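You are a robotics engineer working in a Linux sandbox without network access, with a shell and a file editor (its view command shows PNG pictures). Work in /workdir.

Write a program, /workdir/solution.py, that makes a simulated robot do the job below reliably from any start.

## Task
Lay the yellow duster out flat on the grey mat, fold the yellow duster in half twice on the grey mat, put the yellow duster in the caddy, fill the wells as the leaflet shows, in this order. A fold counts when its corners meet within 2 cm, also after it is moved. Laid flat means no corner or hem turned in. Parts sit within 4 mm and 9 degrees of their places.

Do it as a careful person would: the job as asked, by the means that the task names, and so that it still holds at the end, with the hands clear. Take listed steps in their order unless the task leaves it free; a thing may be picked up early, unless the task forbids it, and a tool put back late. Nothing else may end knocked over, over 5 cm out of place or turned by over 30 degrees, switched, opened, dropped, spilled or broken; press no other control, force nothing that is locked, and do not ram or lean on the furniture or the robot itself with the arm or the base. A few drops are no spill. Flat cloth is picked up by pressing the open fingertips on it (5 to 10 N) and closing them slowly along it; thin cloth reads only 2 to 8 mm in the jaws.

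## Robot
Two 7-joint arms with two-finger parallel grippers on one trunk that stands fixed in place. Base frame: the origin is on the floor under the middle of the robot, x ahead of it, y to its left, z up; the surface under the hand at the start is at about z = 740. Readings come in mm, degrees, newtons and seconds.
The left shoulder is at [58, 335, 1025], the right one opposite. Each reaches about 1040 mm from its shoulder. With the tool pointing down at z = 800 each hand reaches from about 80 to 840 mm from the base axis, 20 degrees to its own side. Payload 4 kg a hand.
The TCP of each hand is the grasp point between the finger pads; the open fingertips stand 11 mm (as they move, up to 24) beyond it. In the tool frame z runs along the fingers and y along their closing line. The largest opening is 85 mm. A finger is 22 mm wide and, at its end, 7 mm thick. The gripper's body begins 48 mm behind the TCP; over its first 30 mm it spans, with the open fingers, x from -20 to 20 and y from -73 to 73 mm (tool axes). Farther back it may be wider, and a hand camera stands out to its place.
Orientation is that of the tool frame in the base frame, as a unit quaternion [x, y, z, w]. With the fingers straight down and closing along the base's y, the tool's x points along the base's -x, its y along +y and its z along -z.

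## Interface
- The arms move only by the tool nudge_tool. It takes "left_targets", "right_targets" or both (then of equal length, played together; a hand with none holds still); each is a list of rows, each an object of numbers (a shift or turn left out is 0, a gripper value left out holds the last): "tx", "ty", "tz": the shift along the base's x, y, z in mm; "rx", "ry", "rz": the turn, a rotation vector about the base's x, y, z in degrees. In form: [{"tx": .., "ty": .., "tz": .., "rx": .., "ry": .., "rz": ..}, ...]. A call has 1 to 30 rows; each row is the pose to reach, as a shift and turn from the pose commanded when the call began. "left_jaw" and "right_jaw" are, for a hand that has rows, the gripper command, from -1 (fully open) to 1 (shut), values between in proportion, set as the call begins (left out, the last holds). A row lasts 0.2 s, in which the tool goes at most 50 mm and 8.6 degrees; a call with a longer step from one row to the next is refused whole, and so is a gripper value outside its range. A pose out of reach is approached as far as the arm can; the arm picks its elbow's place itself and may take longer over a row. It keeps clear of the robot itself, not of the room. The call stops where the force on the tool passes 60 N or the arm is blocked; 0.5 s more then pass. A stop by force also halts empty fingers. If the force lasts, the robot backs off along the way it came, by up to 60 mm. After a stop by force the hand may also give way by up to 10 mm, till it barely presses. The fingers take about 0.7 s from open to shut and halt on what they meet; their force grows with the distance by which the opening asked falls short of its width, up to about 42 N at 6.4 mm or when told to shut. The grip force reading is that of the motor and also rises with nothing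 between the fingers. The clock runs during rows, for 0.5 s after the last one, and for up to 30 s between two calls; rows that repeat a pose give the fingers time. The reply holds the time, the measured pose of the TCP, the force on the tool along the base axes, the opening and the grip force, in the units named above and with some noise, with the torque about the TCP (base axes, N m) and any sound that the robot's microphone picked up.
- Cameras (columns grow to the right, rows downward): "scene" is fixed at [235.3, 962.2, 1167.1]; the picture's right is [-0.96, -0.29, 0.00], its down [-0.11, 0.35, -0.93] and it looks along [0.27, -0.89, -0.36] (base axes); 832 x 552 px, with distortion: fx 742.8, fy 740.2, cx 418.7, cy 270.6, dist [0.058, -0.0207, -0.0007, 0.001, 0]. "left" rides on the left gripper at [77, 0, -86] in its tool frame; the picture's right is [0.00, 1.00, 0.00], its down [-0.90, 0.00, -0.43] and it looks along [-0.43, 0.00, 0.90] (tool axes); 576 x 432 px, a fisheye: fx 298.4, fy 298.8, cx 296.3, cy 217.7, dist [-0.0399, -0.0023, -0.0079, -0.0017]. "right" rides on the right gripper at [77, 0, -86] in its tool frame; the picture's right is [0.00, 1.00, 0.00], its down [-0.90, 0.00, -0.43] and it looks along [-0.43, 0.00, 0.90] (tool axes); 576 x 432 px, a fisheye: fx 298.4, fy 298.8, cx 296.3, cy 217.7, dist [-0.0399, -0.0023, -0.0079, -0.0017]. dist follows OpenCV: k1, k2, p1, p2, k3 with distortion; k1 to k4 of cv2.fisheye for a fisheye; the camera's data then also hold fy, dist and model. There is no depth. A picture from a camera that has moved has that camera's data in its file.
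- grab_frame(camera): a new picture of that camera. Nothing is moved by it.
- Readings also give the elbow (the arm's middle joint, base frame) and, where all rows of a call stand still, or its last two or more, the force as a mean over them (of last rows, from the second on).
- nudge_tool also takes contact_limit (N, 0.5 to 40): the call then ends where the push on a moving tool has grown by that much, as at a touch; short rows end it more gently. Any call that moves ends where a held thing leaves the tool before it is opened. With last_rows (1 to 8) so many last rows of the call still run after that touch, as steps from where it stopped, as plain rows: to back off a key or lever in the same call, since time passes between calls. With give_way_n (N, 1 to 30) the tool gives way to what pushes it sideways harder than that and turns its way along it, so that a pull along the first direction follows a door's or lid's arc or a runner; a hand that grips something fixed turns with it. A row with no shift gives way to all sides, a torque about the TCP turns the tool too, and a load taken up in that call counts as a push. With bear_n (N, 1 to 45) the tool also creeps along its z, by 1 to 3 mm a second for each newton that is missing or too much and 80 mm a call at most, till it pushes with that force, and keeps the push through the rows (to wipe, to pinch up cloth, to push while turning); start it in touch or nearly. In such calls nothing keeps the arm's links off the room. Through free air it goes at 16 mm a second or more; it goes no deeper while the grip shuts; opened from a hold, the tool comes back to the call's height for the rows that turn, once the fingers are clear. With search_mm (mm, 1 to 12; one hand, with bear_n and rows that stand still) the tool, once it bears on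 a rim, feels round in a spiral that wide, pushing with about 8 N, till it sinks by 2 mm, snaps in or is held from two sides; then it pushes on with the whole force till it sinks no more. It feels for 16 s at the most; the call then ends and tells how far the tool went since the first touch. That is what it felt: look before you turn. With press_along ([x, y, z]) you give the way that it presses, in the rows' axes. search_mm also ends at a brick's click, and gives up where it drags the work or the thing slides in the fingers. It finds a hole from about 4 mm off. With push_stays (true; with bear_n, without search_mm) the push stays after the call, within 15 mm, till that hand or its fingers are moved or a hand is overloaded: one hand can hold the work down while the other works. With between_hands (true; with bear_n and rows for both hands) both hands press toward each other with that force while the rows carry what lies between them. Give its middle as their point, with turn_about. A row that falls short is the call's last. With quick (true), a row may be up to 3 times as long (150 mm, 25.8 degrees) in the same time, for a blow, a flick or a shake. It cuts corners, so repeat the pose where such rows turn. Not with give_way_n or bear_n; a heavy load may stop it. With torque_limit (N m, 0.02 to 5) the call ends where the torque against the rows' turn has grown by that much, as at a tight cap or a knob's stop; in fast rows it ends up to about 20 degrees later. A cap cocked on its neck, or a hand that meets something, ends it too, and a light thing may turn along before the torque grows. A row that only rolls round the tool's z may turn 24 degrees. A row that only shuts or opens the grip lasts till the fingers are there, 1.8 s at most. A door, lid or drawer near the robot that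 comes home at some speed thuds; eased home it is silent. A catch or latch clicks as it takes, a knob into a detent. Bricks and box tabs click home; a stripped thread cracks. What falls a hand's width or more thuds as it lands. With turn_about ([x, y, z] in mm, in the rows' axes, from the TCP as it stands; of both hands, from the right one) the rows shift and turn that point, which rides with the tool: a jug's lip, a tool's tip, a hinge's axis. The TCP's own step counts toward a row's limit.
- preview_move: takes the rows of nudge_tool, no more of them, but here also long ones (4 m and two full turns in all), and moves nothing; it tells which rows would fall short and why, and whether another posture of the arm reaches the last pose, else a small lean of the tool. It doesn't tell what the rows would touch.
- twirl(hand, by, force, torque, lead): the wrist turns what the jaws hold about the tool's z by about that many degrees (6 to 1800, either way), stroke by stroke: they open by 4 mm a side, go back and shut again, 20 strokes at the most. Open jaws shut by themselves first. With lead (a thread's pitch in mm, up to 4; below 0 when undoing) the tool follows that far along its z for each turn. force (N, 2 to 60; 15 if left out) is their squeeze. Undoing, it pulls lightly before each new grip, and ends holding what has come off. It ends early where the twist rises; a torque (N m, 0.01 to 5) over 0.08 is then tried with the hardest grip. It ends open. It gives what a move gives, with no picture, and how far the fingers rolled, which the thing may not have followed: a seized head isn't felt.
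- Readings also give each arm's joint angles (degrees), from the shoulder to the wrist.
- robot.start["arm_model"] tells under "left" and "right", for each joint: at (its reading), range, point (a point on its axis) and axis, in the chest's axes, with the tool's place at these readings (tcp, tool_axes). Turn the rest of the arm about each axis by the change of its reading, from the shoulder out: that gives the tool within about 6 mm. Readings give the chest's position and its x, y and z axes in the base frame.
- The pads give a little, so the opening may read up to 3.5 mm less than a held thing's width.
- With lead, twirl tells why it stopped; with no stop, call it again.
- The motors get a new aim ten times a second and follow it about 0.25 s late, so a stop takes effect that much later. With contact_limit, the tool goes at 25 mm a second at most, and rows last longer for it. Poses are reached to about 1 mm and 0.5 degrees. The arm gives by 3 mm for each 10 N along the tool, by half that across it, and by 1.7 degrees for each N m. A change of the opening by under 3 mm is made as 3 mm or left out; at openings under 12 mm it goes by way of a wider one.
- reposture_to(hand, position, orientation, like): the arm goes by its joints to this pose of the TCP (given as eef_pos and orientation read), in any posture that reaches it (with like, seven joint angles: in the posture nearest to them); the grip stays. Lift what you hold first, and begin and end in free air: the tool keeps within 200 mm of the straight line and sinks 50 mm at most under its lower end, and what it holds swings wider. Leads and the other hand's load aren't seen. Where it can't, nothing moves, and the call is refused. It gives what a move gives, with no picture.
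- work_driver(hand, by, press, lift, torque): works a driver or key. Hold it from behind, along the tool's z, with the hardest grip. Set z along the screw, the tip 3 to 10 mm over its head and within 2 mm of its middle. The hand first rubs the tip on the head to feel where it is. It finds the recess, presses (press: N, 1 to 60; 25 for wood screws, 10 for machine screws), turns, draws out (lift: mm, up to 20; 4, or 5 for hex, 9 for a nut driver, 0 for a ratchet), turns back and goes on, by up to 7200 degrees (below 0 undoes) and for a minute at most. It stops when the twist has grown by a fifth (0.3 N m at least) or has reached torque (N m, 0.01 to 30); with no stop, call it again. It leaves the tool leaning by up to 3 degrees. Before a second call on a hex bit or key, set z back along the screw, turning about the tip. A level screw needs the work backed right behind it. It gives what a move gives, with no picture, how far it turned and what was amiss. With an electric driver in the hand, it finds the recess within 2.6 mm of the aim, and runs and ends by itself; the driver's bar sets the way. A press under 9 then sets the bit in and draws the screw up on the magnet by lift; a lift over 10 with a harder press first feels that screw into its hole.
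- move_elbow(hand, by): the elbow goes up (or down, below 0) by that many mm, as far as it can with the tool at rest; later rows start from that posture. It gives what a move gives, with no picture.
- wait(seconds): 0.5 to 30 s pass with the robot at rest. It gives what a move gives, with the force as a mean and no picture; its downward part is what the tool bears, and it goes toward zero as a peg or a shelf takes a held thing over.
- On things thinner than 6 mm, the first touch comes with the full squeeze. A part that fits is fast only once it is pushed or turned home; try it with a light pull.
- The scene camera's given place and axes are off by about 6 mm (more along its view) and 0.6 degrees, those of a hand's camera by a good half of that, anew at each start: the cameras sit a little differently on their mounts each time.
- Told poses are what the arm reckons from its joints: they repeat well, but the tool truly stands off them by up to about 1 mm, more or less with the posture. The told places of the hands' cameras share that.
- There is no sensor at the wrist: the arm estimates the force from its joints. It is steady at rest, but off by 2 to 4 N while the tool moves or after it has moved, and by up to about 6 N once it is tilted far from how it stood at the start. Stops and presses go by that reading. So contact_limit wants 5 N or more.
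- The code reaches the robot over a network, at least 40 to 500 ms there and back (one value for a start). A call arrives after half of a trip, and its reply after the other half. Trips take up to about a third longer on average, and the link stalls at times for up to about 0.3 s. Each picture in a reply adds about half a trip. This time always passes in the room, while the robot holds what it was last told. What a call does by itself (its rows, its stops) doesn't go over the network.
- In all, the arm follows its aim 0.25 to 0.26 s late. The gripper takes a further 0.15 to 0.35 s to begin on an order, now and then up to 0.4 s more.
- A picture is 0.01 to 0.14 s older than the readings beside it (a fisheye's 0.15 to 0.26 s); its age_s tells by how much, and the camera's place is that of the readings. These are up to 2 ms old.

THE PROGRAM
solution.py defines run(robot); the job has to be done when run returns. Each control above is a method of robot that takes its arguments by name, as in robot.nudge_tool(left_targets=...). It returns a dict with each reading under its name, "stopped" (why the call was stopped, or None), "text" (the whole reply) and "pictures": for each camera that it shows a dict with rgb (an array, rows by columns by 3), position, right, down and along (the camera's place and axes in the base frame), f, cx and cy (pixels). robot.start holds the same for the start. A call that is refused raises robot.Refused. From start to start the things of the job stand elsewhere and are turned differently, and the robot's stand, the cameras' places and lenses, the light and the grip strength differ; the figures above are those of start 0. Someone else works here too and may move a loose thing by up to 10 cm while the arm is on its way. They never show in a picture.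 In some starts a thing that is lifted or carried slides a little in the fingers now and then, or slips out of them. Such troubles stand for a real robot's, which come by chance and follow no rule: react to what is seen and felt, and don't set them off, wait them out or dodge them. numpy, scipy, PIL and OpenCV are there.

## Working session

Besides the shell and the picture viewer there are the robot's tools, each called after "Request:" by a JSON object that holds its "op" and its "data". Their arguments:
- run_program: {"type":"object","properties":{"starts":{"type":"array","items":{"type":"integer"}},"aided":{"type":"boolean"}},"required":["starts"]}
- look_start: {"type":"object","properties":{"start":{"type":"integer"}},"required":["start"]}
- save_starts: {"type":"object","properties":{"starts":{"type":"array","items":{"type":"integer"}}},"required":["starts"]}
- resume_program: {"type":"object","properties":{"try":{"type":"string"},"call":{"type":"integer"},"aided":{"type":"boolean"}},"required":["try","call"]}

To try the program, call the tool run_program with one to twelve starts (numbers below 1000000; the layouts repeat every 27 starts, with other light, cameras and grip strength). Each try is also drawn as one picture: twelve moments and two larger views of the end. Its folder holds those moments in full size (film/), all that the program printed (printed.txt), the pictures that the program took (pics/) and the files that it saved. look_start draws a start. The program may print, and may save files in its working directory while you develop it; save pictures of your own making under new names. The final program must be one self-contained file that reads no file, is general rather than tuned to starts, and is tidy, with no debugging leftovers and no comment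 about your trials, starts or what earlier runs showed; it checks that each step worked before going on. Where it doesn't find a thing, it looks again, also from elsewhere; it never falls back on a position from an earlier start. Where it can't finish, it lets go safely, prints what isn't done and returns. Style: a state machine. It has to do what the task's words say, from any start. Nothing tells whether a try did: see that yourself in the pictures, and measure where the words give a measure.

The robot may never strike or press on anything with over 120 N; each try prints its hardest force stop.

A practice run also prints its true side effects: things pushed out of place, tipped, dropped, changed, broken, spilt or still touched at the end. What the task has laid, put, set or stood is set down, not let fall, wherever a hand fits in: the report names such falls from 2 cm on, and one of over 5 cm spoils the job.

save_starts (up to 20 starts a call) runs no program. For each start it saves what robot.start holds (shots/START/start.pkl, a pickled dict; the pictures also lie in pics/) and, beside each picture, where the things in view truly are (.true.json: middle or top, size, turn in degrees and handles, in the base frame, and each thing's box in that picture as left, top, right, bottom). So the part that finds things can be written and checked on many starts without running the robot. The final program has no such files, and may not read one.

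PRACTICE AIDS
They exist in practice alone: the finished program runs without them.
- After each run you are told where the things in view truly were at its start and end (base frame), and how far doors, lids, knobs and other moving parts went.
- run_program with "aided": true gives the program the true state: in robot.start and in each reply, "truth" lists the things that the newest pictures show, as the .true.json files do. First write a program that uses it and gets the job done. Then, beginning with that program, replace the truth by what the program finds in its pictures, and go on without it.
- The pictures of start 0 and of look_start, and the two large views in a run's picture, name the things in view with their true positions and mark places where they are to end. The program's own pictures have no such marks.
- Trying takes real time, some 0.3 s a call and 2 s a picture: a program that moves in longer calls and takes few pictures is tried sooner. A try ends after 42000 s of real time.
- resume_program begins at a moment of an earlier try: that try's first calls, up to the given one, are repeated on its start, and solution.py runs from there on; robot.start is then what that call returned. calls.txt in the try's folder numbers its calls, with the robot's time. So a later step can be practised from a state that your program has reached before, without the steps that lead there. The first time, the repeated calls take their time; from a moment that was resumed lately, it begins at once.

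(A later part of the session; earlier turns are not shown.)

```bash
cd /workdir && cat src/h_cloth.py src/y_job.py
```

```text
# ---------------------------------------------------------------- handling the duster

PINCH = 46.0
GATHER = 38.0
DRAG, HEM_LEAN, HEM_INSET, SPINE_INSET, SEQ, STOW = 25, 18, 2, 3, 0, 0
GRIPS = {LEFT: np.array([23.0, -23, 0]), RIGHT: np.array([-20.0, -30, 0])}
PLEATS = {LEFT: -45, RIGHT: 0}
LEANS = {LEFT: (10, 50), RIGHT: (10, 44)}
CORNER_WAYS = np.array([toward(angle) for angle in (-45, 45, 135, 225)])
PRESS = {"bear_n": 7, "press_along": [0, 0, -1]}
SIGN = {LEFT: 1, RIGHT: -1}


def pad_at(point, tool, opening, outward):
    """The pose that has the outer pad's end over the point, the finger's lowest edge at its height."""
    across = tool[:, 1] * np.sign(tool[:, 1] @ outward)
    lift = max(0.0, -7 * across[2]) + 11 * abs(tool[2, 0])
    return point - tool[:, 2] * tip_length(opening) - across * opening / 2 + UP * lift, tool


def way_off_rim(site, point, wanted):
    """The tug at the point, nearest to the wanted one, that leaves the site all on the mat or all off it."""
    def beyond(points):
        over = np.abs(points[..., :2]) - MAT_HALF
        return np.where(over.max(-1) > 0, norm(np.maximum(over, 0)), over.max(-1))

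    for size, angle in itertools.product(range(0, 61, 6), range(0, 360, 30)):
        by, margin = wanted + size * toward(angle), 5 if size else 0
        track = beyond(point + np.linspace(0, 1, 20)[:, None] * by)
        climbs = ((track[1:] < 14) & (track[1:] < track[:-1] - 0.01) & (track[:-1] > 0)).any()
        if not climbs and (beyond(site + by).min() > 9 + margin or beyond(site + by).max() < -5 - margin):
            return by
    return wanted


class ClothHands(Rig):
    """The grips for cloth."""

    def press(self, hands):
        for _ in range(4):
            self.hold(hands, rows=3, **PRESS)
            if all(self.force(hand)[2] > PRESS["bear_n"] - 2.5 for hand in hands):
                return
        raise Setback("the fingertips found nothing to press on")

    def check_grip(self, hands, least=0.6):
        for hand in hands:
            if self.opening(hand) < least:
                raise Setback(f"the {hand} hand does not hold the duster")

    def touch(self, places, opening):
        """Bring the fingertips down on the places, which are points with tools, and press."""
        self.go({hand: [tips_on(point + UP * z, tool, opening) for z in (30, 2)] for hand, (point, tool) in places.items()})
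        self.press(places)

    def ease(self, hands):
        """Rise until the fingertips are just clear."""
        heights = {hand: self.pose(hand)[0][2] + 1.2 for hand in hands}
        for _ in range(6):
            pressing = [hand for hand in hands if self.pose(hand)[0][2] < heights[hand]]
            if pressing:
                self.nudge({hand: [{"tz": 3.0}] for hand in pressing})

    def tighten(self, hands):
        """Shut again those fingers that have halted short of their full squeeze."""
        weak = [hand for hand in hands if self.squeeze(hand) < 12]
        for opening in (5, 0) if weak else ():
            self.hold(weak, dict.fromkeys(weak, opening))

    def pinch(self, places, opening, steps=0, order=None):
        """Press the open fingertips on the cloth and close them slowly along it."""
        self.touch(places, opening)
        for hands in order or [places]:
            for gap in np.linspace(opening, 13, steps + 1)[1:]:
                self.hold(places, dict.fromkeys(hands, gap), **PRESS)
            self.hold(places, dict.fromkeys(hands, 0), rows=2, **PRESS)
        self.ease(places)
        self.tighten(places)

    def wipe(self, shifts, jaws=None):
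        """Slide the fingertips along the cloth, pressing on it."""
        count = int(max(norm(by) for by in shifts.values()) / 8) + 1
        shares = np.minimum(np.arange(1, count + 2) / count, 1)[:30]
        self.nudge({hand: [{"tx": by[0] * k, "ty": by[1] * k} for k in shares] for hand, by in shifts.items()}, jaws, **PRESS)

    def tug(self, tugs):
        """Drag the top layer with the shut fingertips. Each hand has a point and a shift."""
        places, other = {}, None
        for hand, (point, by) in sorted(tugs.items(), reverse=True):
            outward = unit(level(point - self.arms[hand].shoulder))
            tools = [attitude(180 - 70 * SIGN[hand], lean * outward) for lean in range(0, 46, 5)]
            tool = self.roomy(hand, tools, lambda tool: [tips_on(point + k * by + UP * 50, tool, 0) for k in (0, 1)], 8, other)
            places[hand], other = (point, tool), tips_on(point + by / 2 + UP * 25, tool, 0)
        self.fly({hand: tips_on(point + UP * 40, tool, 0) for hand, (point, tool) in places.items()}, dict.fromkeys(tugs, 0), TABLE_Z + 90)
        self.touch(places, 0)
        self.wipe({hand: by for hand, (_, by) in tugs.items()})
        self.rise(tugs, 50)

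    def rise(self, hands, height):
        self.nudge({hand: [{"tz": height * k} for k in (0.3, 1.0)] for hand in hands})

    def scoop(self, hand, edge, inward, yaw):
        """Lift the cloth's edge with one finger, and shut on it."""
        def path(*steps):
            return {hand: [pad_at(edge + inward * way + UP * z, attitude(yaw, inward * lean), opening, -inward)
                           for way, z, lean, opening in steps]}

        self.fly({hand: path((-12, 40, 12, 48))[hand][0]}, {hand: 48})
        self.go(path((-12, 1, 12, 48)), step=8)
        self.go(path((2, 1, 12, 48), (8, 5, 12, 48), (20, 14, 12, 48), (26, 15, 12, 48)), step=2)
        for step in ((26, 14, 7, 34), (26, 12, 2, 22), (26, 11, 0, 14), (26, 11, 0, 0)):
            self.move(path(step), {hand: step[3]}, step=3, swing=3)
        self.tighten([hand])
        self.check_grip([hand], 1.0)

    def carry(self, paths, **options):
        """Move with the cloth in the hands, and check that it is still there."""
        stopped = self.move(paths, **{"swing": 5, **options})
        self.check_grip(paths)
        if stopped:
            raise Setback(f"a move with the duster was stopped: {stopped}")


class DusterSteps:
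    """The states that bring the duster from the table into the caddy."""

    def park(self, *hands):
        self.rig.fly({hand: (self.mat.at(-80, SIGN[hand] * 290, 240), self.mat.tool(180 - SIGN[hand] * 50)) for hand in hands})

    def see_mat_top(self, x, y):
        """The duster on the mat, seen by the left hand from more places until its whole outline is known."""
        self.park(RIGHT)
        views = []
        for shift in ((0, 20), (0, -35), (0, 85), (-80, 0), (80, 0)):
            self.rig.fly({LEFT: self.rig.viewpoint(LEFT, self.mat.at(x + shift[0], y + shift[1]), 90, 380)}, {LEFT: 4})
            views.append(self.rig.look(LEFT))
            patch = Patch(views, self.mat, (-300, 300), (-300, 300))
            if patch.is_edge.all():
                break
        return patch

    def find_duster(self):
        """Look for the duster beside the mat, from more places until its left corners are seen."""
        views, aim = [], self.mat.at(160, -310)
        for yaw, distance in ((290, 400), (200, 400), (120, 400), (200, 480)):
            views.append(self.rig.look_at(RIGHT, aim, yaw, distance))
            try:
                patch = Patch(views[::-1], self.mat, (-300, 600), (-620, 300), -3)
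            except Setback:
                aim = self.mat.at(0, -150)
                continue
            aim = self.mat.world(patch.centre)
            if all(corner is not None for corner in patch.corners()[1:3]) and patch.is_edge.mean() > 0.85:
                self.duster = patch
                return self.clear_corners
        raise Setback("the duster's corners were not found")

    def left_edge(self):
        """The duster's left corners by the hand that takes them, and that edge's frame."""
        far, near = self.duster.corners()[1:3]
        return {LEFT: near, RIGHT: far}, Frame([0, 0, 0], heading(far - near))

    def corner_pose(self, hand, point, turned, other=None):
        """The pose at a corner, the left edge being turned so far; the hand leans as little as its room allows."""
        way = toward(self.mat.yaw + turned + PLEATS[hand])
        poses = [tips_on(point, attitude(heading(way) + 180, lean * way), 0) for lean in range(*LEANS[hand], 2)]
        return self.rig.roomy(hand, poses, lambda pose: [pose], 8, other)

    def corner_paths(self, steps):
        """Both hands' poses for steps that give each hand's point and how far the left edge is turned."""
        right = [self.corner_pose(RIGHT, points[RIGHT], turned) for points, turned in steps]
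        left = [self.corner_pose(LEFT, points[LEFT], turned, other) for (points, turned), other in zip(steps, right)]
        return {LEFT: left, RIGHT: right}

    def clear_corners(self):
        """Tug a corner aside if it is too far away, or if its pinch would lie across the mat's rim."""
        corners, edge = self.left_edge()

        def in_reach(pull):
            return all(self.rig.arms[hand].slack(self.corner_pose(hand, self.mat.world(
                corner + edge.world(GRIPS[hand]) - edge.ex * pull), edge.yaw)) > 4 for hand, corner in corners.items())

        pull = 0 if in_reach(0) else next((pull + 25 for pull in range(10, 200, 10) if in_reach(pull)), 0)
        for hand, corner in corners.items():
            site = corner + edge.world([GRIPS[hand] + toward(PLEATS[hand] + 90) * across * (GATHER / 2 + 7) - [drawn, 0, 0]
                                        for across in (-1, 0, 1) for drawn in (0, 14 * (hand == RIGHT))])
            point = corner + edge.at(SIGN[hand] * 14, -14)
            by = way_off_rim(site, point, -edge.ex * pull * (hand == LEFT))
            if norm(by) > 0:
                self.rig.tug({RIGHT: (self.mat.world(point + UP * 3), by @ self.mat.axes)})
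                return self.find_duster
        return self.lay_flat

    def pinch_corner(self, hand, corner, edge, tool):
        """Look at the corner again from close by, then pinch it."""
        rig, mat = self.rig, self.mat
        behind = mat.world(corner + edge.world(GRIPS[hand])) - tool @ [20, 0, 65]
        rig.fly({hand: tips_on(behind + UP * 15, tool, GATHER)}, {hand: GATHER}, TABLE_Z + 90)
        near = [(value - 70, value + 70) for value in corner[:2]]
        seen = Patch([rig.look(hand)], mat, *near, corner[2]).corner(edge.yaw + 90 + 45 * SIGN[hand])
        if seen is None or norm(seen - corner) > 35:
            raise Setback("the duster's corner is not where it was")
        point = mat.world(seen + edge.world(GRIPS[hand]))
        rig.pinch({hand: (point + UP * 2, tool)}, GATHER)
        rig.check_grip([hand], 1.0)
        return point

    def lay_flat(self):
        """Pinch the two left corners, let the duster hang out beside the mat and draw it down onto it."""
        rig, mat = self.rig, self.mat
        corners, edge = self.left_edge()
        above = self.corner_paths([({hand: mat.world(corners[hand] + edge.world(GRIPS[hand])) + UP * 30 for hand in HANDS}, edge.yaw)])
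        rig.fly({RIGHT: self.corner_pose(RIGHT, mat.world(corners[RIGHT] + [-30, -60, 100]), edge.yaw)}, height=TABLE_Z + 120)
        grips = {LEFT: self.pinch_corner(LEFT, corners[LEFT], edge, above[LEFT][0][1])}
        grips[RIGHT] = self.pinch_corner(RIGHT, corners[RIGHT] - edge.ex * GATHER / 3, edge, above[RIGHT][0][1])

        outward = {LEFT: toward(mat.yaw + 135), RIGHT: mat.ey}
        ends = {hand: mat.world(GRIPS[hand] + [-SIGN[hand] * DUSTER / 2, DUSTER / 2, 1]) - outward[hand] * GATHER / 2 for hand in HANDS}
        hung = {hand: ends[hand] - mat.ey * 280 + UP * (mat.local(ends[hand])[1] + 160) for hand in HANDS}

        def short_of(points, *ways):
            return [({hand: points[hand] - mat.ey * back + UP * z for hand in HANDS}, 0) for back, z in ways]

        rig.carry(self.corner_paths([({hand: grips[hand] + (hung[hand] - grips[hand]) * [t, t, t ** 0.7] for hand in HANDS},
                                      edge.yaw * (1 - t)) for t in np.linspace(0, 1, 9)[1:]]), step=25)
        rig.carry(self.corner_paths(short_of(hung, (-20, -30)) + short_of(ends, (50, 60), (-25, 30))), step=20)
        rig.carry(self.corner_paths(short_of(ends, (-46, 8))), step=8)
        rig.hold(HANDS, dict.fromkeys(HANDS, GATHER))
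        rig.rise(HANDS, 50)
        self.stretches = 0
        return self.check_flat

    def note(self, *a):
        pass

    def peek(self):
        pass

    def check_flat(self):
        """Go on to fold if the duster lies square and flat."""
        self.duster = patch = self.see_mat_top(-10, (30, 0, 15)[min(self.stretches, 2)])
        corners = patch.corners(0)
        if any(corner is None for corner in corners):
            raise Setback("a corner of the duster is hidden")
        sides = norm(np.roll(corners, -1, 0) - corners)
        self.note(sides.round(), patch.hollows(corners).round(), round(patch.area / DUSTER ** 2, 3))
        if self.stretches > 1 and min(sides) > DUSTER - 10 and max(patch.hollows(corners)) < 15 and np.abs(corners).max() < MAT_HALF - 12:
            return self.fold_once
        return self.stretch

    def stretch(self):
        """Draw the two corners of a side to their places. The first pull, at the right side, unrolls the left hem."""
        corners = self.duster.corners(0)
        gaps = level(CORNER_WAYS * (DUSTER / np.sqrt(2) + 1) - corners)
        sides = [{LEFT: 3, RIGHT: 0}, {LEFT: 2, RIGHT: 1}, {LEFT: 2, RIGHT: 3}, {LEFT: 1, RIGHT: 0}]
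        if self.stretches == 0:
            gaps[:, 1] -= 18
        pair = sides[self.stretches] if self.stretches < 2 else max(
            sides, key=lambda pair: sum(norm(gaps[k]) + gaps[k] @ CORNER_WAYS[k] for k in pair.values()))
        self.stretches += 1
        self.rig.tug({hand: (self.mat.world(corners[k] - CORNER_WAYS[k] * 18), gaps[k] @ self.mat.axes) for hand, k in pair.items()})
        return self.check_flat

    def double(self, grips, tools, way, hems, order=None, opening=PINCH):
        """Pinch both ends of a crease, let the halves hang from it, and lay them down along the way.

        Grips and way are in the mat's frame; the hems come to lie that far along the way.
        """
        rig, mat = self.rig, self.mat
        across = np.abs(np.cross(way, UP))
        crease = grips[LEFT] - grips[RIGHT]
        apart = np.sign(crease @ across)
        askew = turn(UP * wrap(heading(crease) - heading(across * apart)))
        places = {hand: (mat.world(grips[hand]), askew @ tools[hand]) for hand in HANDS}
        rig.fly({hand: tips_on(point + UP * 50, tool, opening) for hand, (point, tool) in places.items()}, dict.fromkeys(HANDS, opening))
        rig.pinch(places, opening, int(opening / 6.5), order)
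        self.peek()
        for attempt in range(3):
            rig.rise(HANDS, 25)
            lost = [hand for hand in HANDS if rig.opening(hand) < 1.0]
            self.note("lost", lost, rig.opening(LEFT), rig.opening(RIGHT))
            if not lost:
                break
            rig.nudge({hand: [{"tz": 0.0 if hand in lost else -22.0}] * 2 for hand in HANDS}, dict.fromkeys(lost, opening))
            again = {hand: (places[hand][0] - 6 * (attempt + 1) * SIGN[hand] * unit(crease) @ mat.axes, places[hand][1]) for hand in lost}
            rig.pinch(again, opening, int(opening / 6.5))
            self.peek()
        sides = {hand: grips[hand] @ across for hand in HANDS}

        def path(*steps):
            poses = {LEFT: [], RIGHT: []}
            for (along, z), hand in itertools.product(steps, (RIGHT, LEFT)):
                point = mat.world(way * (hems + along) + across * sides[hand] + UP * z)
                choices = [tips_on(point, turn(np.cross(UP, lean * way @ mat.axes)) @ tools[hand], 0) for lean in (12, 18, 6, 24, 0, 30, -6, -12)]
                poses[hand].append(rig.roomy(hand, choices, lambda pose: [pose], 4, poses[RIGHT][-1] if hand == LEFT else None))
            return poses

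        hung = (-20 - DRAG, 150)
        rig.carry({hand: [(rig.pose(hand)[0] + UP * 45, rig.pose(hand)[1])] + poses for hand, poses in path(hung).items()}, step=20)
        pulls = []
        while len(pulls) < 6 and (len(pulls) < 2 or pulls[-1] < pulls[0] + 1.5) and max(pulls, default=0) < 3.5:
            sides = {hand: sides[hand] + 1.5 * apart * SIGN[hand] for hand in HANDS}
            rig.carry(path(hung))
            pulls.append((rig.force(RIGHT) - rig.force(LEFT)) @ (across @ mat.axes) * apart / 2)
        self.note("pulls", np.round(pulls, 1))
        self.peek()
        rig.carry(path((-DRAG, 136), (22 - DRAG, 116), (64 - DRAG, 76), (110 - DRAG, 28), (126 - DRAG, 10), (126, 9)), step=10)
        self.peek()
        rig.move(path((134, 12)), dict.fromkeys(HANDS, 22), step=4)
        rig.go(path((162, 16), (166, 80)), step=10)

    def fold_once(self):
        """Fold by the middles of the side edges. The far half comes on top, the hems to the mat's middle."""
        patch = self.duster
        corners = patch.corners()
        middles = {LEFT: (corners[1] + corners[2]) / 2, RIGHT: (corners[0] + corners[3]) / 2}
        for hand, middle in middles.items():
            middle[1] = SIGN[hand] * (patch.extent(90 * SIGN[hand], middle[0] - 35, middle[0] + 35) - 14)
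        self.double(middles, {LEFT: self.mat.tool(90), RIGHT: self.mat.tool(270)}, np.array([-1.0, 0, 0]), 0)
        return self.check_strip

    def check_strip(self):
        """Go on to the second fold if the halves of the strip cover each other."""
        self.duster = patch = self.see_mat_top(-75, 0)
        hem = patch.extent(0, -100, 100)
        left, right = patch.extent(90, hem - 24, hem - 16), -patch.extent(270, hem - 24, hem - 16)
        self.note("strip", round(left), round(right), [round(patch.extent(0, y - 10, y + 10)) for y in (right + 15, (left + right) / 2, left - 15)],
                  [round(-patch.extent(180, y - 10, y + 10)) for y in (right + 15, (left + right) / 2, left - 15)])
        if self.stretches < 10:
            self.stretches = 10
            by = self.mat.ey * 5 - self.mat.ex * 11
            self.rig.tug({LEFT: (self.mat.at(hem - 65, left - 35, 3), by), RIGHT: (self.mat.at(hem - 65, right + 35, 3), by)})
            return self.check_strip
        return self.fold_twice

    def fold_twice(self):
        """Fold by the middles of the spine and the hems. There the lower hem stands out, and is pinched."""
        patch = self.duster
        far = patch.extent(0, -100, 100)
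        y = (patch.extent(90, far - 30, far - 20) - patch.extent(270, far - 30, far - 20)) / 2 + 2
        grips = {LEFT: np.array([SPINE_INSET - patch.extent(180, y - 20, y + 20), y, 3]),
                 RIGHT: np.array([patch.extent(0, y - 20, y + 20) - HEM_INSET, y, 1])}
        self.note("grips", grips[LEFT].round(), grips[RIGHT].round())
        tools = {LEFT: self.mat.tool(0), RIGHT: self.mat.tool(180, -HEM_LEAN)}
        self.double(grips, tools, np.array([0, 1.0, 0]), np.clip(-self.mat.origin[1] - 130, -120, -40),
                    [[RIGHT], [LEFT]] if SEQ == 1 else None, 78 if SEQ == 2 else PINCH)
        return self.check_packet

    def check_packet(self):
        self.duster = self.see_mat_top(-75, 30)
        return self.stow

    def stow(self):
        return (self.stow_by_corner, self.stow_by_fold)[STOW]()

    def stow_by_corner(self):
        rig, mat, bay, patch = self.rig, self.mat, self.bay, self.duster
        x, y, _ = patch.centre
        rig.fly({LEFT: rig.viewpoint(LEFT, mat.at(x - 75, y + 75), 135, 220)}, {LEFT: 84})
        patch = Patch([rig.look(LEFT)], mat, (-300, 300), (-300, 300), 8)
        corner = np.array([-patch.extent(180, y + 10, y + 45), patch.extent(90, x - 45, x - 10), 0])
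        inward = toward(-45)
        self.note("corner", corner.round())
        grip, tool = corner + inward * 25, mat.tool(135)
        rig.fly({LEFT: tips_on(mat.world(grip) + UP * 60, tool, 84)})
        rig.pinch({LEFT: (mat.world(grip), tool)}, 84, 10)
        self.peek()
        rig.carry({LEFT: [tips_at(mat.world(grip + inward * way + UP * z), tool) for way, z in ((5, 40),)]}, step=12)
        self.peek()
        rig.carry({LEFT: [tips_at(mat.world(grip + inward * way + UP * z), tool) for way, z in ((30, 100), (70, 165), (80, 235))]}, step=12)
        self.peek()

        def path(*steps):
            return {LEFT: [tips_at(bay.world(-inward * way + UP * z), bay.tool(135)) for way, z in steps]}

        rig.carry(path((-105, 235), (-105, 190)), step=20)
        self.peek()
        rig.carry(path((-80, 165), (-30, 120), (30, 65), (68, 22), (88, 6)), step=10)
        self.peek()
        rig.hold([LEFT], {LEFT: 45})
        rig.go(path((88, 120)), step=12)
        return self.check_stowed

    def stow_by_fold(self):
        rig, mat, bay, patch = self.rig, self.mat, self.bay, self.duster
        x, y, _ = patch.centre
        rig.fly({LEFT: rig.viewpoint(LEFT, mat.at(x, y + 75), 180, 220)}, {LEFT: 50})
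        patch = Patch([rig.look(LEFT)], mat, (-300, 300), (-300, 300), 12)
        fold = mat.at(x, patch.extent(90, x - 15, x + 15))
        self.note("fold", mat.local(fold).round())

        def reach(way, z, opening, lean=45):
            return {LEFT: pad_at(fold - mat.ey * way + UP * z, mat.tool(180, 0, -lean), opening, mat.ey)}

        rig.fly(reach(-15, 50, 50))
        rig.go(reach(-15, 1, 50), step=12)
        rig.go(reach(4, 1, 50), step=4)
        self.peek()
        for opening in (42, 34, 26, 18, 10, 0):
            rig.move(reach(4, 1 + (50 - opening) / 12, opening), {LEFT: opening}, step=2)
        rig.tighten([LEFT])
        self.peek()
        rig.carry({LEFT: tips_at(fold + UP * 45, mat.tool(180, 0, -45))}, step=10)
        self.peek()

        def path(*steps):
            return {LEFT: [tips_at(bay.at(0, y, z), bay.tool(180, 0, -lean)) for y, z, lean in steps]}

        rig.carry(path((-120, 48, 45), (-20, 48, 35)), step=12)
        self.peek()
        rig.carry(path((50, 35, 20), (72, 14, 10)), step=10)
        self.peek()
        rig.move(path((72, 20, 10)), {LEFT: 20}, step=4)
        rig.go(path((78, 45, 10), (84, 120, 0)), step=12)
        return self.check_stowed

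    def check_stowed(self):
        self.rig.look_at(LEFT, self.bay.origin, 90, 300)
        return None
# ---------------------------------------------------------------- the state machine

class Job(DusterSteps, BottleSteps):
    """Each state is a method that returns the next one."""

    def __init__(self, robot):
        self.rig = ClothHands(robot)
        self.first_views = {hand: self.rig.view(hand, robot.start["pictures"][hand]) for hand in HANDS}
        self.mat = self.duster = self.bay = None
        self.stretches = 0
        self.caddy = self.leaflet = self.held = self.grasp = self.goal = self.roll = None
        self.bottles, self.filled, self.failed = {}, [], []

    def survey(self):
        """Find the mat, and calibrate both hands' cameras on it."""
        rig, views = self.rig, list(self.first_views.values())
        for view in views:
            view.camera.balance([view])
        self.mat = guess_mat(views)
        if self.mat is None:
            raise Setback("the mat was not found")
        rig.repose(LEFT, rig.viewpoint(LEFT, self.mat.at(0, 330), 130, 330))
        rig.repose(RIGHT, rig.viewpoint(RIGHT, self.mat.origin, 150, 380))
        views += [rig.look(RIGHT), rig.look_at(RIGHT, self.mat.at(0, -30), 310, 350)]
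        self.park(RIGHT)
        views += [rig.look_at(LEFT, self.mat.origin, yaw, distance) for yaw, distance in ((230, 380), (60, 340))]
        for camera in rig.cameras.values():
            camera.balance([view for view in views if view.camera is camera])
        self.mat = fit_mat(views, self.mat, list(rig.cameras.values()))
        self.park(LEFT)
        return self.find_duster

    def run(self):
        state = self.survey
        for _ in range(60):
            if not state:
                return
            try:
                state = state()
            except Setback as setback:
                print(f"{state.__name__}: {setback}")
                if not self.caddy or len(self.failed) > 5:
                    return
                state = self.recover


def run(robot):
    Job(robot).run()
```

```bash
cd /workdir && cat src/c_mat.py src/d_duster.py src/e_fit.py src/e_things.py
```

```text
# ---------------------------------------------------------------- seeing the mat

MAT_HALF, MAT_SEEN_HALF, MAT_Z = 180.0, 179.3, TABLE_Z + 4
SIDES = np.array([[1.0, 0, 0], [0, 1, 0], [-1, 0, 0], [0, -1, 0]])


def is_table(tint):
    return (tint[..., 0] < -0.27) & (np.abs(tint[..., 1] + 0.05) < 0.14)


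def is_mat(tint):
    return (np.abs(tint[..., 0] + 0.05) < 0.11) & (tint[..., 1] > 0.03)


def is_yellow(tint):
    return (tint[..., 1] < -0.33) & (np.abs(tint[..., 0] - 0.15) < 0.2)


def grid(frame, xs, ys, z=0.0):
    return frame.world(np.stack(np.meshgrid(xs, ys, [z], indexing="ij"), -1)[:, :, 0])


def find_edges(view, points, normals, inside, outside, reach):
    """Search along the normals for a change from one tint to another.

    Returns which points have such an edge, and the pixels of these edges.
    """
    steps = np.arange(-reach - 6, reach + 6.1, 0.5)
    rgb, tint, clear = view.sample(points[:, None] + normals[:, None] * steps[:, None], view.rgb, view.tint, view.clear)
    inner, outer = inside(tint) & (clear > 0.99), outside(tint) & (clear > 0.99)
    found, places = np.zeros(len(points), bool), []
    for i in range(len(points)):
        match = np.convolve(inner[i], np.r_[np.zeros(17), np.ones(8)], "valid") * np.convolve(outer[i], np.r_[np.ones(8), np.zeros(17)], "valid")
        if match.max() < 56:
            continue
        best = np.flatnonzero(match == match.max())
        k = int(np.median(best[np.abs(best - best[np.abs(best - len(match) / 2).argmin()]) < 12])) + 12
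        before, after = rgb[i, k - 12:k - 7].mean(0), rgb[i, k + 8:k + 13].mean(0)
        share = (rgb[i, k - 7:k + 8] - after) @ (before - after) / max((before - after) @ (before - after), 1.0)
        found[i] = True
        places.append(points[i] + normals[i] * (steps[k - 7] - 0.25 + 0.5 * np.clip(share, -0.15, 1.15).sum()))
    return found, view.project(np.reshape(places, (-1, 3)))


def guess_mat(views):
    """The best place for a grey square with green table around it, or None."""
    best, cell = (0.45, None), 5.0
    xs, ys = np.arange(100, 1000, cell), np.arange(-600, 500, cell)
    for yaw in range(-44, 45, 4):
        frame = Frame([0, 0, MAT_Z], yaw)
        grey, green = np.zeros((2, len(xs), len(ys)), np.float32)
        for view in views:
            tint, clear = view.sample(grid(frame, xs, ys), view.tint, view.clear)
            grey, green = np.maximum(grey, is_mat(tint) * clear), np.maximum(green, is_table(tint) * clear)
        size = int(2 * MAT_HALF / cell) + 1
        inner, outer = ((size + k, size + k) for k in (-2, 6))
        ring = cv2.boxFilter(green, -1, outer, normalize=False) - cv2.boxFilter(green, -1, (size, size), normalize=False)
        score = (cv2.blur(grey - 3 * green, inner) + 2 * ring / (outer[0] ** 2 - size ** 2)) / 3
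        i, j = np.unravel_index(score.argmax(), score.shape)
        if score[i, j] > best[0]:
            best = score[i, j], Frame(frame.at(xs[i], ys[j]), yaw)
    return best[1]


def mat_edges(view, mat, reach):
    """The mat's outline in the view: pixels, their height, and the outward direction in the mat's frame."""
    along = np.linspace(-165, 165, 23)
    sides = np.repeat(SIDES, len(along), 0)
    points = sides * MAT_HALF + np.cross(UP, sides) * np.tile(along, 4)[:, None]
    points[sides @ mat.local(view.placed()[0]) > MAT_HALF, 2] = TABLE_Z - MAT_Z
    found, pixels = find_edges(view, mat.world(points), sides @ mat.axes, is_mat, is_table, reach)
    return pixels, points[found, 2] + MAT_Z, sides[found]


def pad_edges(view):
    """The borders of the open fingers' dark pads: pixels, and for each a point, the way and the inward side in the tool frame."""
    lines = [([x, y, z], UP, [-np.sign(x), 0, 0]) for x in (13.5, -10.2) for y in (-42.25, 42.25) for z in range(4, -21, -6)]
    lines += [([x, y, 10.2], SIDES[0], -UP) for x in range(-4, 9, 3) for y in (-42.25, 42.25)]
    points, ways, inward = (np.array(part, float) for part in zip(*lines))
    pixels, ahead, within = (view.project(view.pose[0] + (points + by) @ view.pose[1].T) for by in (0, ways, inward))
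    along = unit(ahead - pixels)
    across = along[:, ::-1] * [1, -1]
    across *= np.sign(((pixels - within) * across).sum(1))[:, None]
    steps, grey = np.arange(-9, 9.1, 0.25), view.rgb.mean(2)
    profiles = sum(cv2.remap(grey, np.float32((pixels + k * along)[:, None] + across[:, None] * steps[:, None]), None, cv2.INTER_LINEAR)
                   for k in range(-3, 4)) / 7
    slope = gaussian_filter1d(profiles, 3, axis=1, order=1)
    peaks = (slope[:, 1:-1] > np.maximum(slope[:, :-2], 1.0)) & (slope[:, 1:-1] >= slope[:, 2:])
    pixels += across * steps[peaks.argmax(1) + 1, None]
    return [part[peaks.any(1)] for part in (pixels, points, ways, inward)]


def pad_gaps(view, edges, mount):
    pixels, points, ways, inward = edges
    place, rays = view.rays(pixels, mount)
    normals = unit(np.cross(rays @ view.pose[1], ways))
    return ((points - (place - view.pose[0]) @ view.pose[1]) * normals).sum(1) * np.sign((normals * inward).sum(1))


def robust(gaps):
    """Residuals in which outliers count for little."""
    return gaps / (1 + gaps ** 2) ** 0.4


def fit_mat(views, mat, cameras=()):
    """Fit the mat's frame to its outline in the views; with it the given cameras' mounts, from views with open fingers."""
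    spread = np.tile([2.5, 2.5, 4.0, 0.25, 0.25, 0.25], len(cameras))
    for reach, with_pads in ((16, False), (5, True)):
        edges = [mat_edges(view, mat, reach) for view in views]
        pads = [(view, pad_edges(view)) for view in views if with_pads and view.camera in cameras]
        counts = (np.concatenate([edge[2] for edge in edges]) @ SIDES.T > 0.5).sum(0)
        if min(counts[0] + counts[2], counts[1] + counts[3]) < 6:
            raise Setback("the mat's edges are not in view")

        def misfit(x):
            frame, mounts = Frame([x[0], x[1], MAT_Z], x[2]), dict(zip(cameras, x[3:].reshape(-1, 6)))
            gaps = [3 * pad_gaps(view, pad, mounts[view.camera]) for view, pad in pads]
            for view, (pixels, z, sides) in zip(views, edges):
                points = view.ground(pixels, z, mounts.get(view.camera))
                gaps.append(((frame.local(points) * sides).sum(1) - MAT_SEEN_HALF) * 400 / norm(points - view.told_place))
            return np.r_[robust(np.concatenate(gaps)), x[3:] / spread]

        x = least_squares(misfit, np.concatenate([mat.origin[:2], [mat.yaw]] + [camera.mount for camera in cameras])).x
        mat = Frame([x[0], x[1], MAT_Z], x[2])
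        for camera, mount in zip(cameras, x[3:].reshape(-1, 6)):
            camera.mount = mount
    return mat
# ---------------------------------------------------------------- seeing the duster

DUSTER = 302.0


class Patch:
    """The largest yellow patch on a level of a frame, seen from above. Its points are in that frame."""

    def __init__(self, views, frame, xs, ys, z=1.0):
        xs, ys = np.arange(*xs, 1.0), np.arange(*ys, 1.0)
        cells = grid(frame, xs, ys, z)
        yellow, known = np.zeros((2, len(xs), len(ys)), bool)
        for view in views:
            tint, clear = view.sample(cells, view.tint, view.clear)
            yellow |= is_yellow(tint) & (clear > 0.99) & ~known
            known |= clear > 0.99
        known[[0, -1]] = known[:, [0, -1]] = False
        solid = cv2.morphologyEx(np.uint8(yellow), cv2.MORPH_OPEN, np.ones((3, 3), np.uint8))
        contours = cv2.findContours(solid, cv2.RETR_EXTERNAL, cv2.CHAIN_APPROX_NONE)[0]
        contour = max(contours, key=cv2.contourArea, default=None)
        if contour is None or cv2.contourArea(contour) < 1500:
            raise Setback("the duster is not in view")
        j, i = contour[:, 0].T
        self.frame, self.area = frame, cv2.contourArea(contour)
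        self.outline = np.c_[xs[i], ys[j], np.full(len(i), z)]
        self.is_edge = cv2.erode(np.uint8(known), np.ones((5, 5), np.uint8))[i, j] > 0
        self.edge = self.outline[self.is_edge]
        centre, size, angle = cv2.minAreaRect(np.float32(self.outline[:, :2]))
        self.centre, self.yaw = np.array([*centre, z]), wrap(2 * 2 * angle) / 4
        self.size = np.ptp(self.outline @ toward(self.yaw)), np.ptp(self.outline @ toward(self.yaw + 90))

    def corner(self, angle):
        """The corner that points toward the angle, or None where it is hidden."""
        way = toward(angle)
        tip = (self.outline @ way).argmax()
        if not self.is_edge[norm(self.outline - self.outline[tip]) < 6].all():
            return None
        return self.outline[tip] + 1.5 * way

    def corners(self, yaw=None):
        """Far right, far left, near left and near right."""
        yaw = self.yaw if yaw is None else yaw
        return [self.corner(yaw + angle) for angle in (-45, 45, 135, 225)]

    def extent(self, angle, low, high):
        """How far the edge lies toward the angle, in the band from low to high across it."""
        along, across = self.outline @ toward(angle), self.outline @ np.abs(toward(angle + 90))
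        ends = []
        for middle in np.arange(low, high + 1, 2.0):
            band = np.flatnonzero(np.abs(across - middle) < 1)
            if len(band) and self.is_edge[band[along[band].argmax()]]:
                ends.append(along[band].max() + 0.5)
        if len(ends) < 3:
            raise Setback("an edge of the duster is hidden")
        return float(np.median(ends))

    def span(self, angle, low, high):
        return self.extent(angle, low, high) + self.extent(angle + 180, low, high)

    def hollows(self, corners):
        """For the side after each corner, how far the outline falls back behind the line to the next corner."""
        depths = []
        for first, second in zip(corners, np.roll(corners, -1, 0)):
            x, y, _ = Frame(first, heading(second - first)).local(self.edge).T
            beside = (x > 20) & (x < norm(second - first) - 20) & (y < np.minimum(x, norm(second - first) - x))
            depths.append(np.percentile(y[beside], 95) if beside.any() else 0.0)
        return np.array(depths)
# ---------------------------------------------------------------- fitting models to views

CHANCE = np.random.default_rng(0)


def ramp(value, low, high):
    return np.clip((value - low) / (high - low), 0, 1)


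def hue_likeness(tint, typical, spread):
    """How much a tint is the typical one, which light may have made paler."""
    hue = np.degrees(np.arctan2(tint[..., 1], tint[..., 0]))
    return np.exp(-(wrap(hue - heading(typical)) / spread) ** 4) * ramp(norm(tint), 0.2, 0.38)


def grey_likeness(tint, typical, spread):
    return np.exp(-(norm(tint - np.float32(typical)) / spread) ** 2)


COLOURS = {
    "red": lambda tint, light: hue_likeness(tint, (0.76, 0.05), 22),
    "blue": lambda tint, light: hue_likeness(tint, (-0.32, 0.48), 25),
    "green": lambda tint, light: hue_likeness(tint, (-0.50, -0.34), 16),
    "orange": lambda tint, light: hue_likeness(tint, (0.44, -0.44), 18),
    "gold": lambda tint, light: hue_likeness(tint, (0.14, -0.50), 15),
    "wood": lambda tint, light: grey_likeness(tint, (0.13, -0.18), 0.14),
    "table": lambda tint, light: grey_likeness(tint, TABLE_TINT, 0.15),
    "black": lambda tint, light: grey_likeness(tint, (-0.02, 0.07), 0.2) * ramp(light, -0.05, -0.35),
    "silver": lambda tint, light: grey_likeness(tint, (-0.03, 0.09), 0.09) * ramp(light, -0.35, -0.05) * ramp(light, 0.9, 0.35),
    "white": lambda tint, light: grey_likeness(tint, (0.0, 0.02), 0.13) * ramp(light, -0.2, 0.2),
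}


class Evidence:
    """What a view says about points: their colour, and whether an edge runs through them."""

    def __init__(self, view):
        self.view, self.place, self.maps = view, view.placed()[0], {}
        table = is_table(view.tint) & view.clear
        brightness = np.median(view.rgb[table if table.sum() > 2000 else view.clear, 1]) + 8
        self.light = np.log((cv2.blur(view.rgb.mean(2), (3, 3)) + 8) / brightness)
        self.image = np.dstack([cv2.GaussianBlur(view.rgb, (0, 0), 0.7) / brightness, view.clear]).astype(np.float32)

    def colour(self, name, points):
        """The likeness to the colour, and whether the points are in clear sight."""
        if name not in self.maps:
            self.maps[name] = np.dstack([COLOURS[name](self.view.tint, self.light), self.view.clear]).astype(np.float32)
        values = self.view.sample(points, self.maps[name])[0]
        return values[..., 0], values[..., 1] > 0.99

    def edge(self, points, ways, width):
        """The contrast across lines through the points, from 0 to 1, and whether they are in clear sight."""
        across = unit(np.cross(ways, points - self.place)) * (width + norm(points - self.place)[..., None] / 400)
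        first, second = (self.view.sample(points + sign * across, self.image)[0] for sign in (1, -1))
        contrast = norm(first[..., :3] - second[..., :3])
        return contrast / (contrast + 0.3), np.minimum(first[..., 3], second[..., 3]) > 0.99


def pooled(findings):
    """The mean of values over their points in clear sight, in all views; lower where few are."""
    values, clear = (np.concatenate(part, axis=-1) for part in zip(*findings))
    return (values * clear).sum(-1) / (clear.sum(-1) + 0.1 * clear.shape[-1])


def climb(score, guesses, spread, settle=lambda guesses: guesses, scales=(4, 3, 2, 1.5, 1, 0.7, 0.5, 0.3), tries=40):
    """Improve each guess by random steps that shrink. Returns the best one and its score.

    The score takes rows of guesses and the width, in mm, over which edges are to be felt.
    """
    for scale in scales:
        steps = CHANCE.normal(size=(len(guesses), tries, len(spread))) * spread * scale
        steps *= CHANCE.uniform(0.2, 1, (len(guesses), tries, 1)) * (np.arange(tries) > 0)[:, None]
        trials = settle((guesses[:, None] + steps).reshape(-1, len(spread)))
        scores = score(trials, scale / 2).reshape(len(guesses), tries)
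        order = np.argsort(-scores.max(1))[:max(2 * len(guesses) // 3, 1)]
        guesses = trials.reshape(len(guesses), tries, -1)[order, scores.argmax(1)[order]]
    return guesses[0], scores.max()


def distinct(guesses, scores, count, spread):
    """The best guesses that differ from each other by the spread."""
    chosen = []
    while len(chosen) < count and scores.max() > -1:
        chosen.append(guesses[scores.argmax()])
        scores = np.where(norm((guesses - chosen[-1]) / spread) < 1, -1, scores)
    return np.array(chosen)
# ---------------------------------------------------------------- the bottles

@dataclass(frozen=True)
class Kind:
    """A bottle's colours, its radius, and the heights of its shoulder, its neck, its cap's rim and its top."""
    name: str
    colour: str
    cap: str
    radius: float
    shoulder: float
    neck: float
    rim: float
    height: float


PAINT, GLUE, DAUBER = (15.0, 56, 62, 74, 74), (17.0, 56, 62, 74, 92), (11.0, 46, 46, 56, 60)
CAP_RADIUS, MIDDLE = 9.8, 28.0

# In the order of the leaflet's steps and wells.
KINDS = [Kind("silver paint", "silver", "white", *PAINT), Kind("gold paint", "gold", "white", *PAINT),
         Kind("black paint", "black", "white", *PAINT), Kind("glue", "white", "orange", *GLUE),
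         *(Kind(colour + " dauber", colour, "white", *DAUBER) for colour in ("red", "blue", "green", "orange"))]


class Bottle:
    """A bottle at a place. Its guess is the point MIDDLE above its foot, then its axis from foot to cap."""

    def __init__(self, kind, guess, score=1.0):
        self.kind, self.guess, self.score = kind, np.array(guess, float), score
        self.middle, self.axis = self.guess[:3], self.guess[3:]

    @classmethod
    def standing(cls, kind, foot):
        return cls(kind, np.r_[foot + UP * MIDDLE, UP])

    def at(self, height):
        return self.middle + np.multiply.outer(np.subtract(height, MIDDLE), self.axis)

    def gap(self, other):
        return norm(self.at([0, 60]) - other.at([0, 60])).max()

    def balls(self):
        """Middles and radii of balls that fill it."""
        kind = self.kind
        heights = np.r_[np.linspace(0.6 * kind.radius, kind.neck - 0.6 * kind.radius, 8), kind.rim - 6, kind.height - 5]
        return np.c_[self.at(heights), [kind.radius] * 8 + [CAP_RADIUS, 6]]
```

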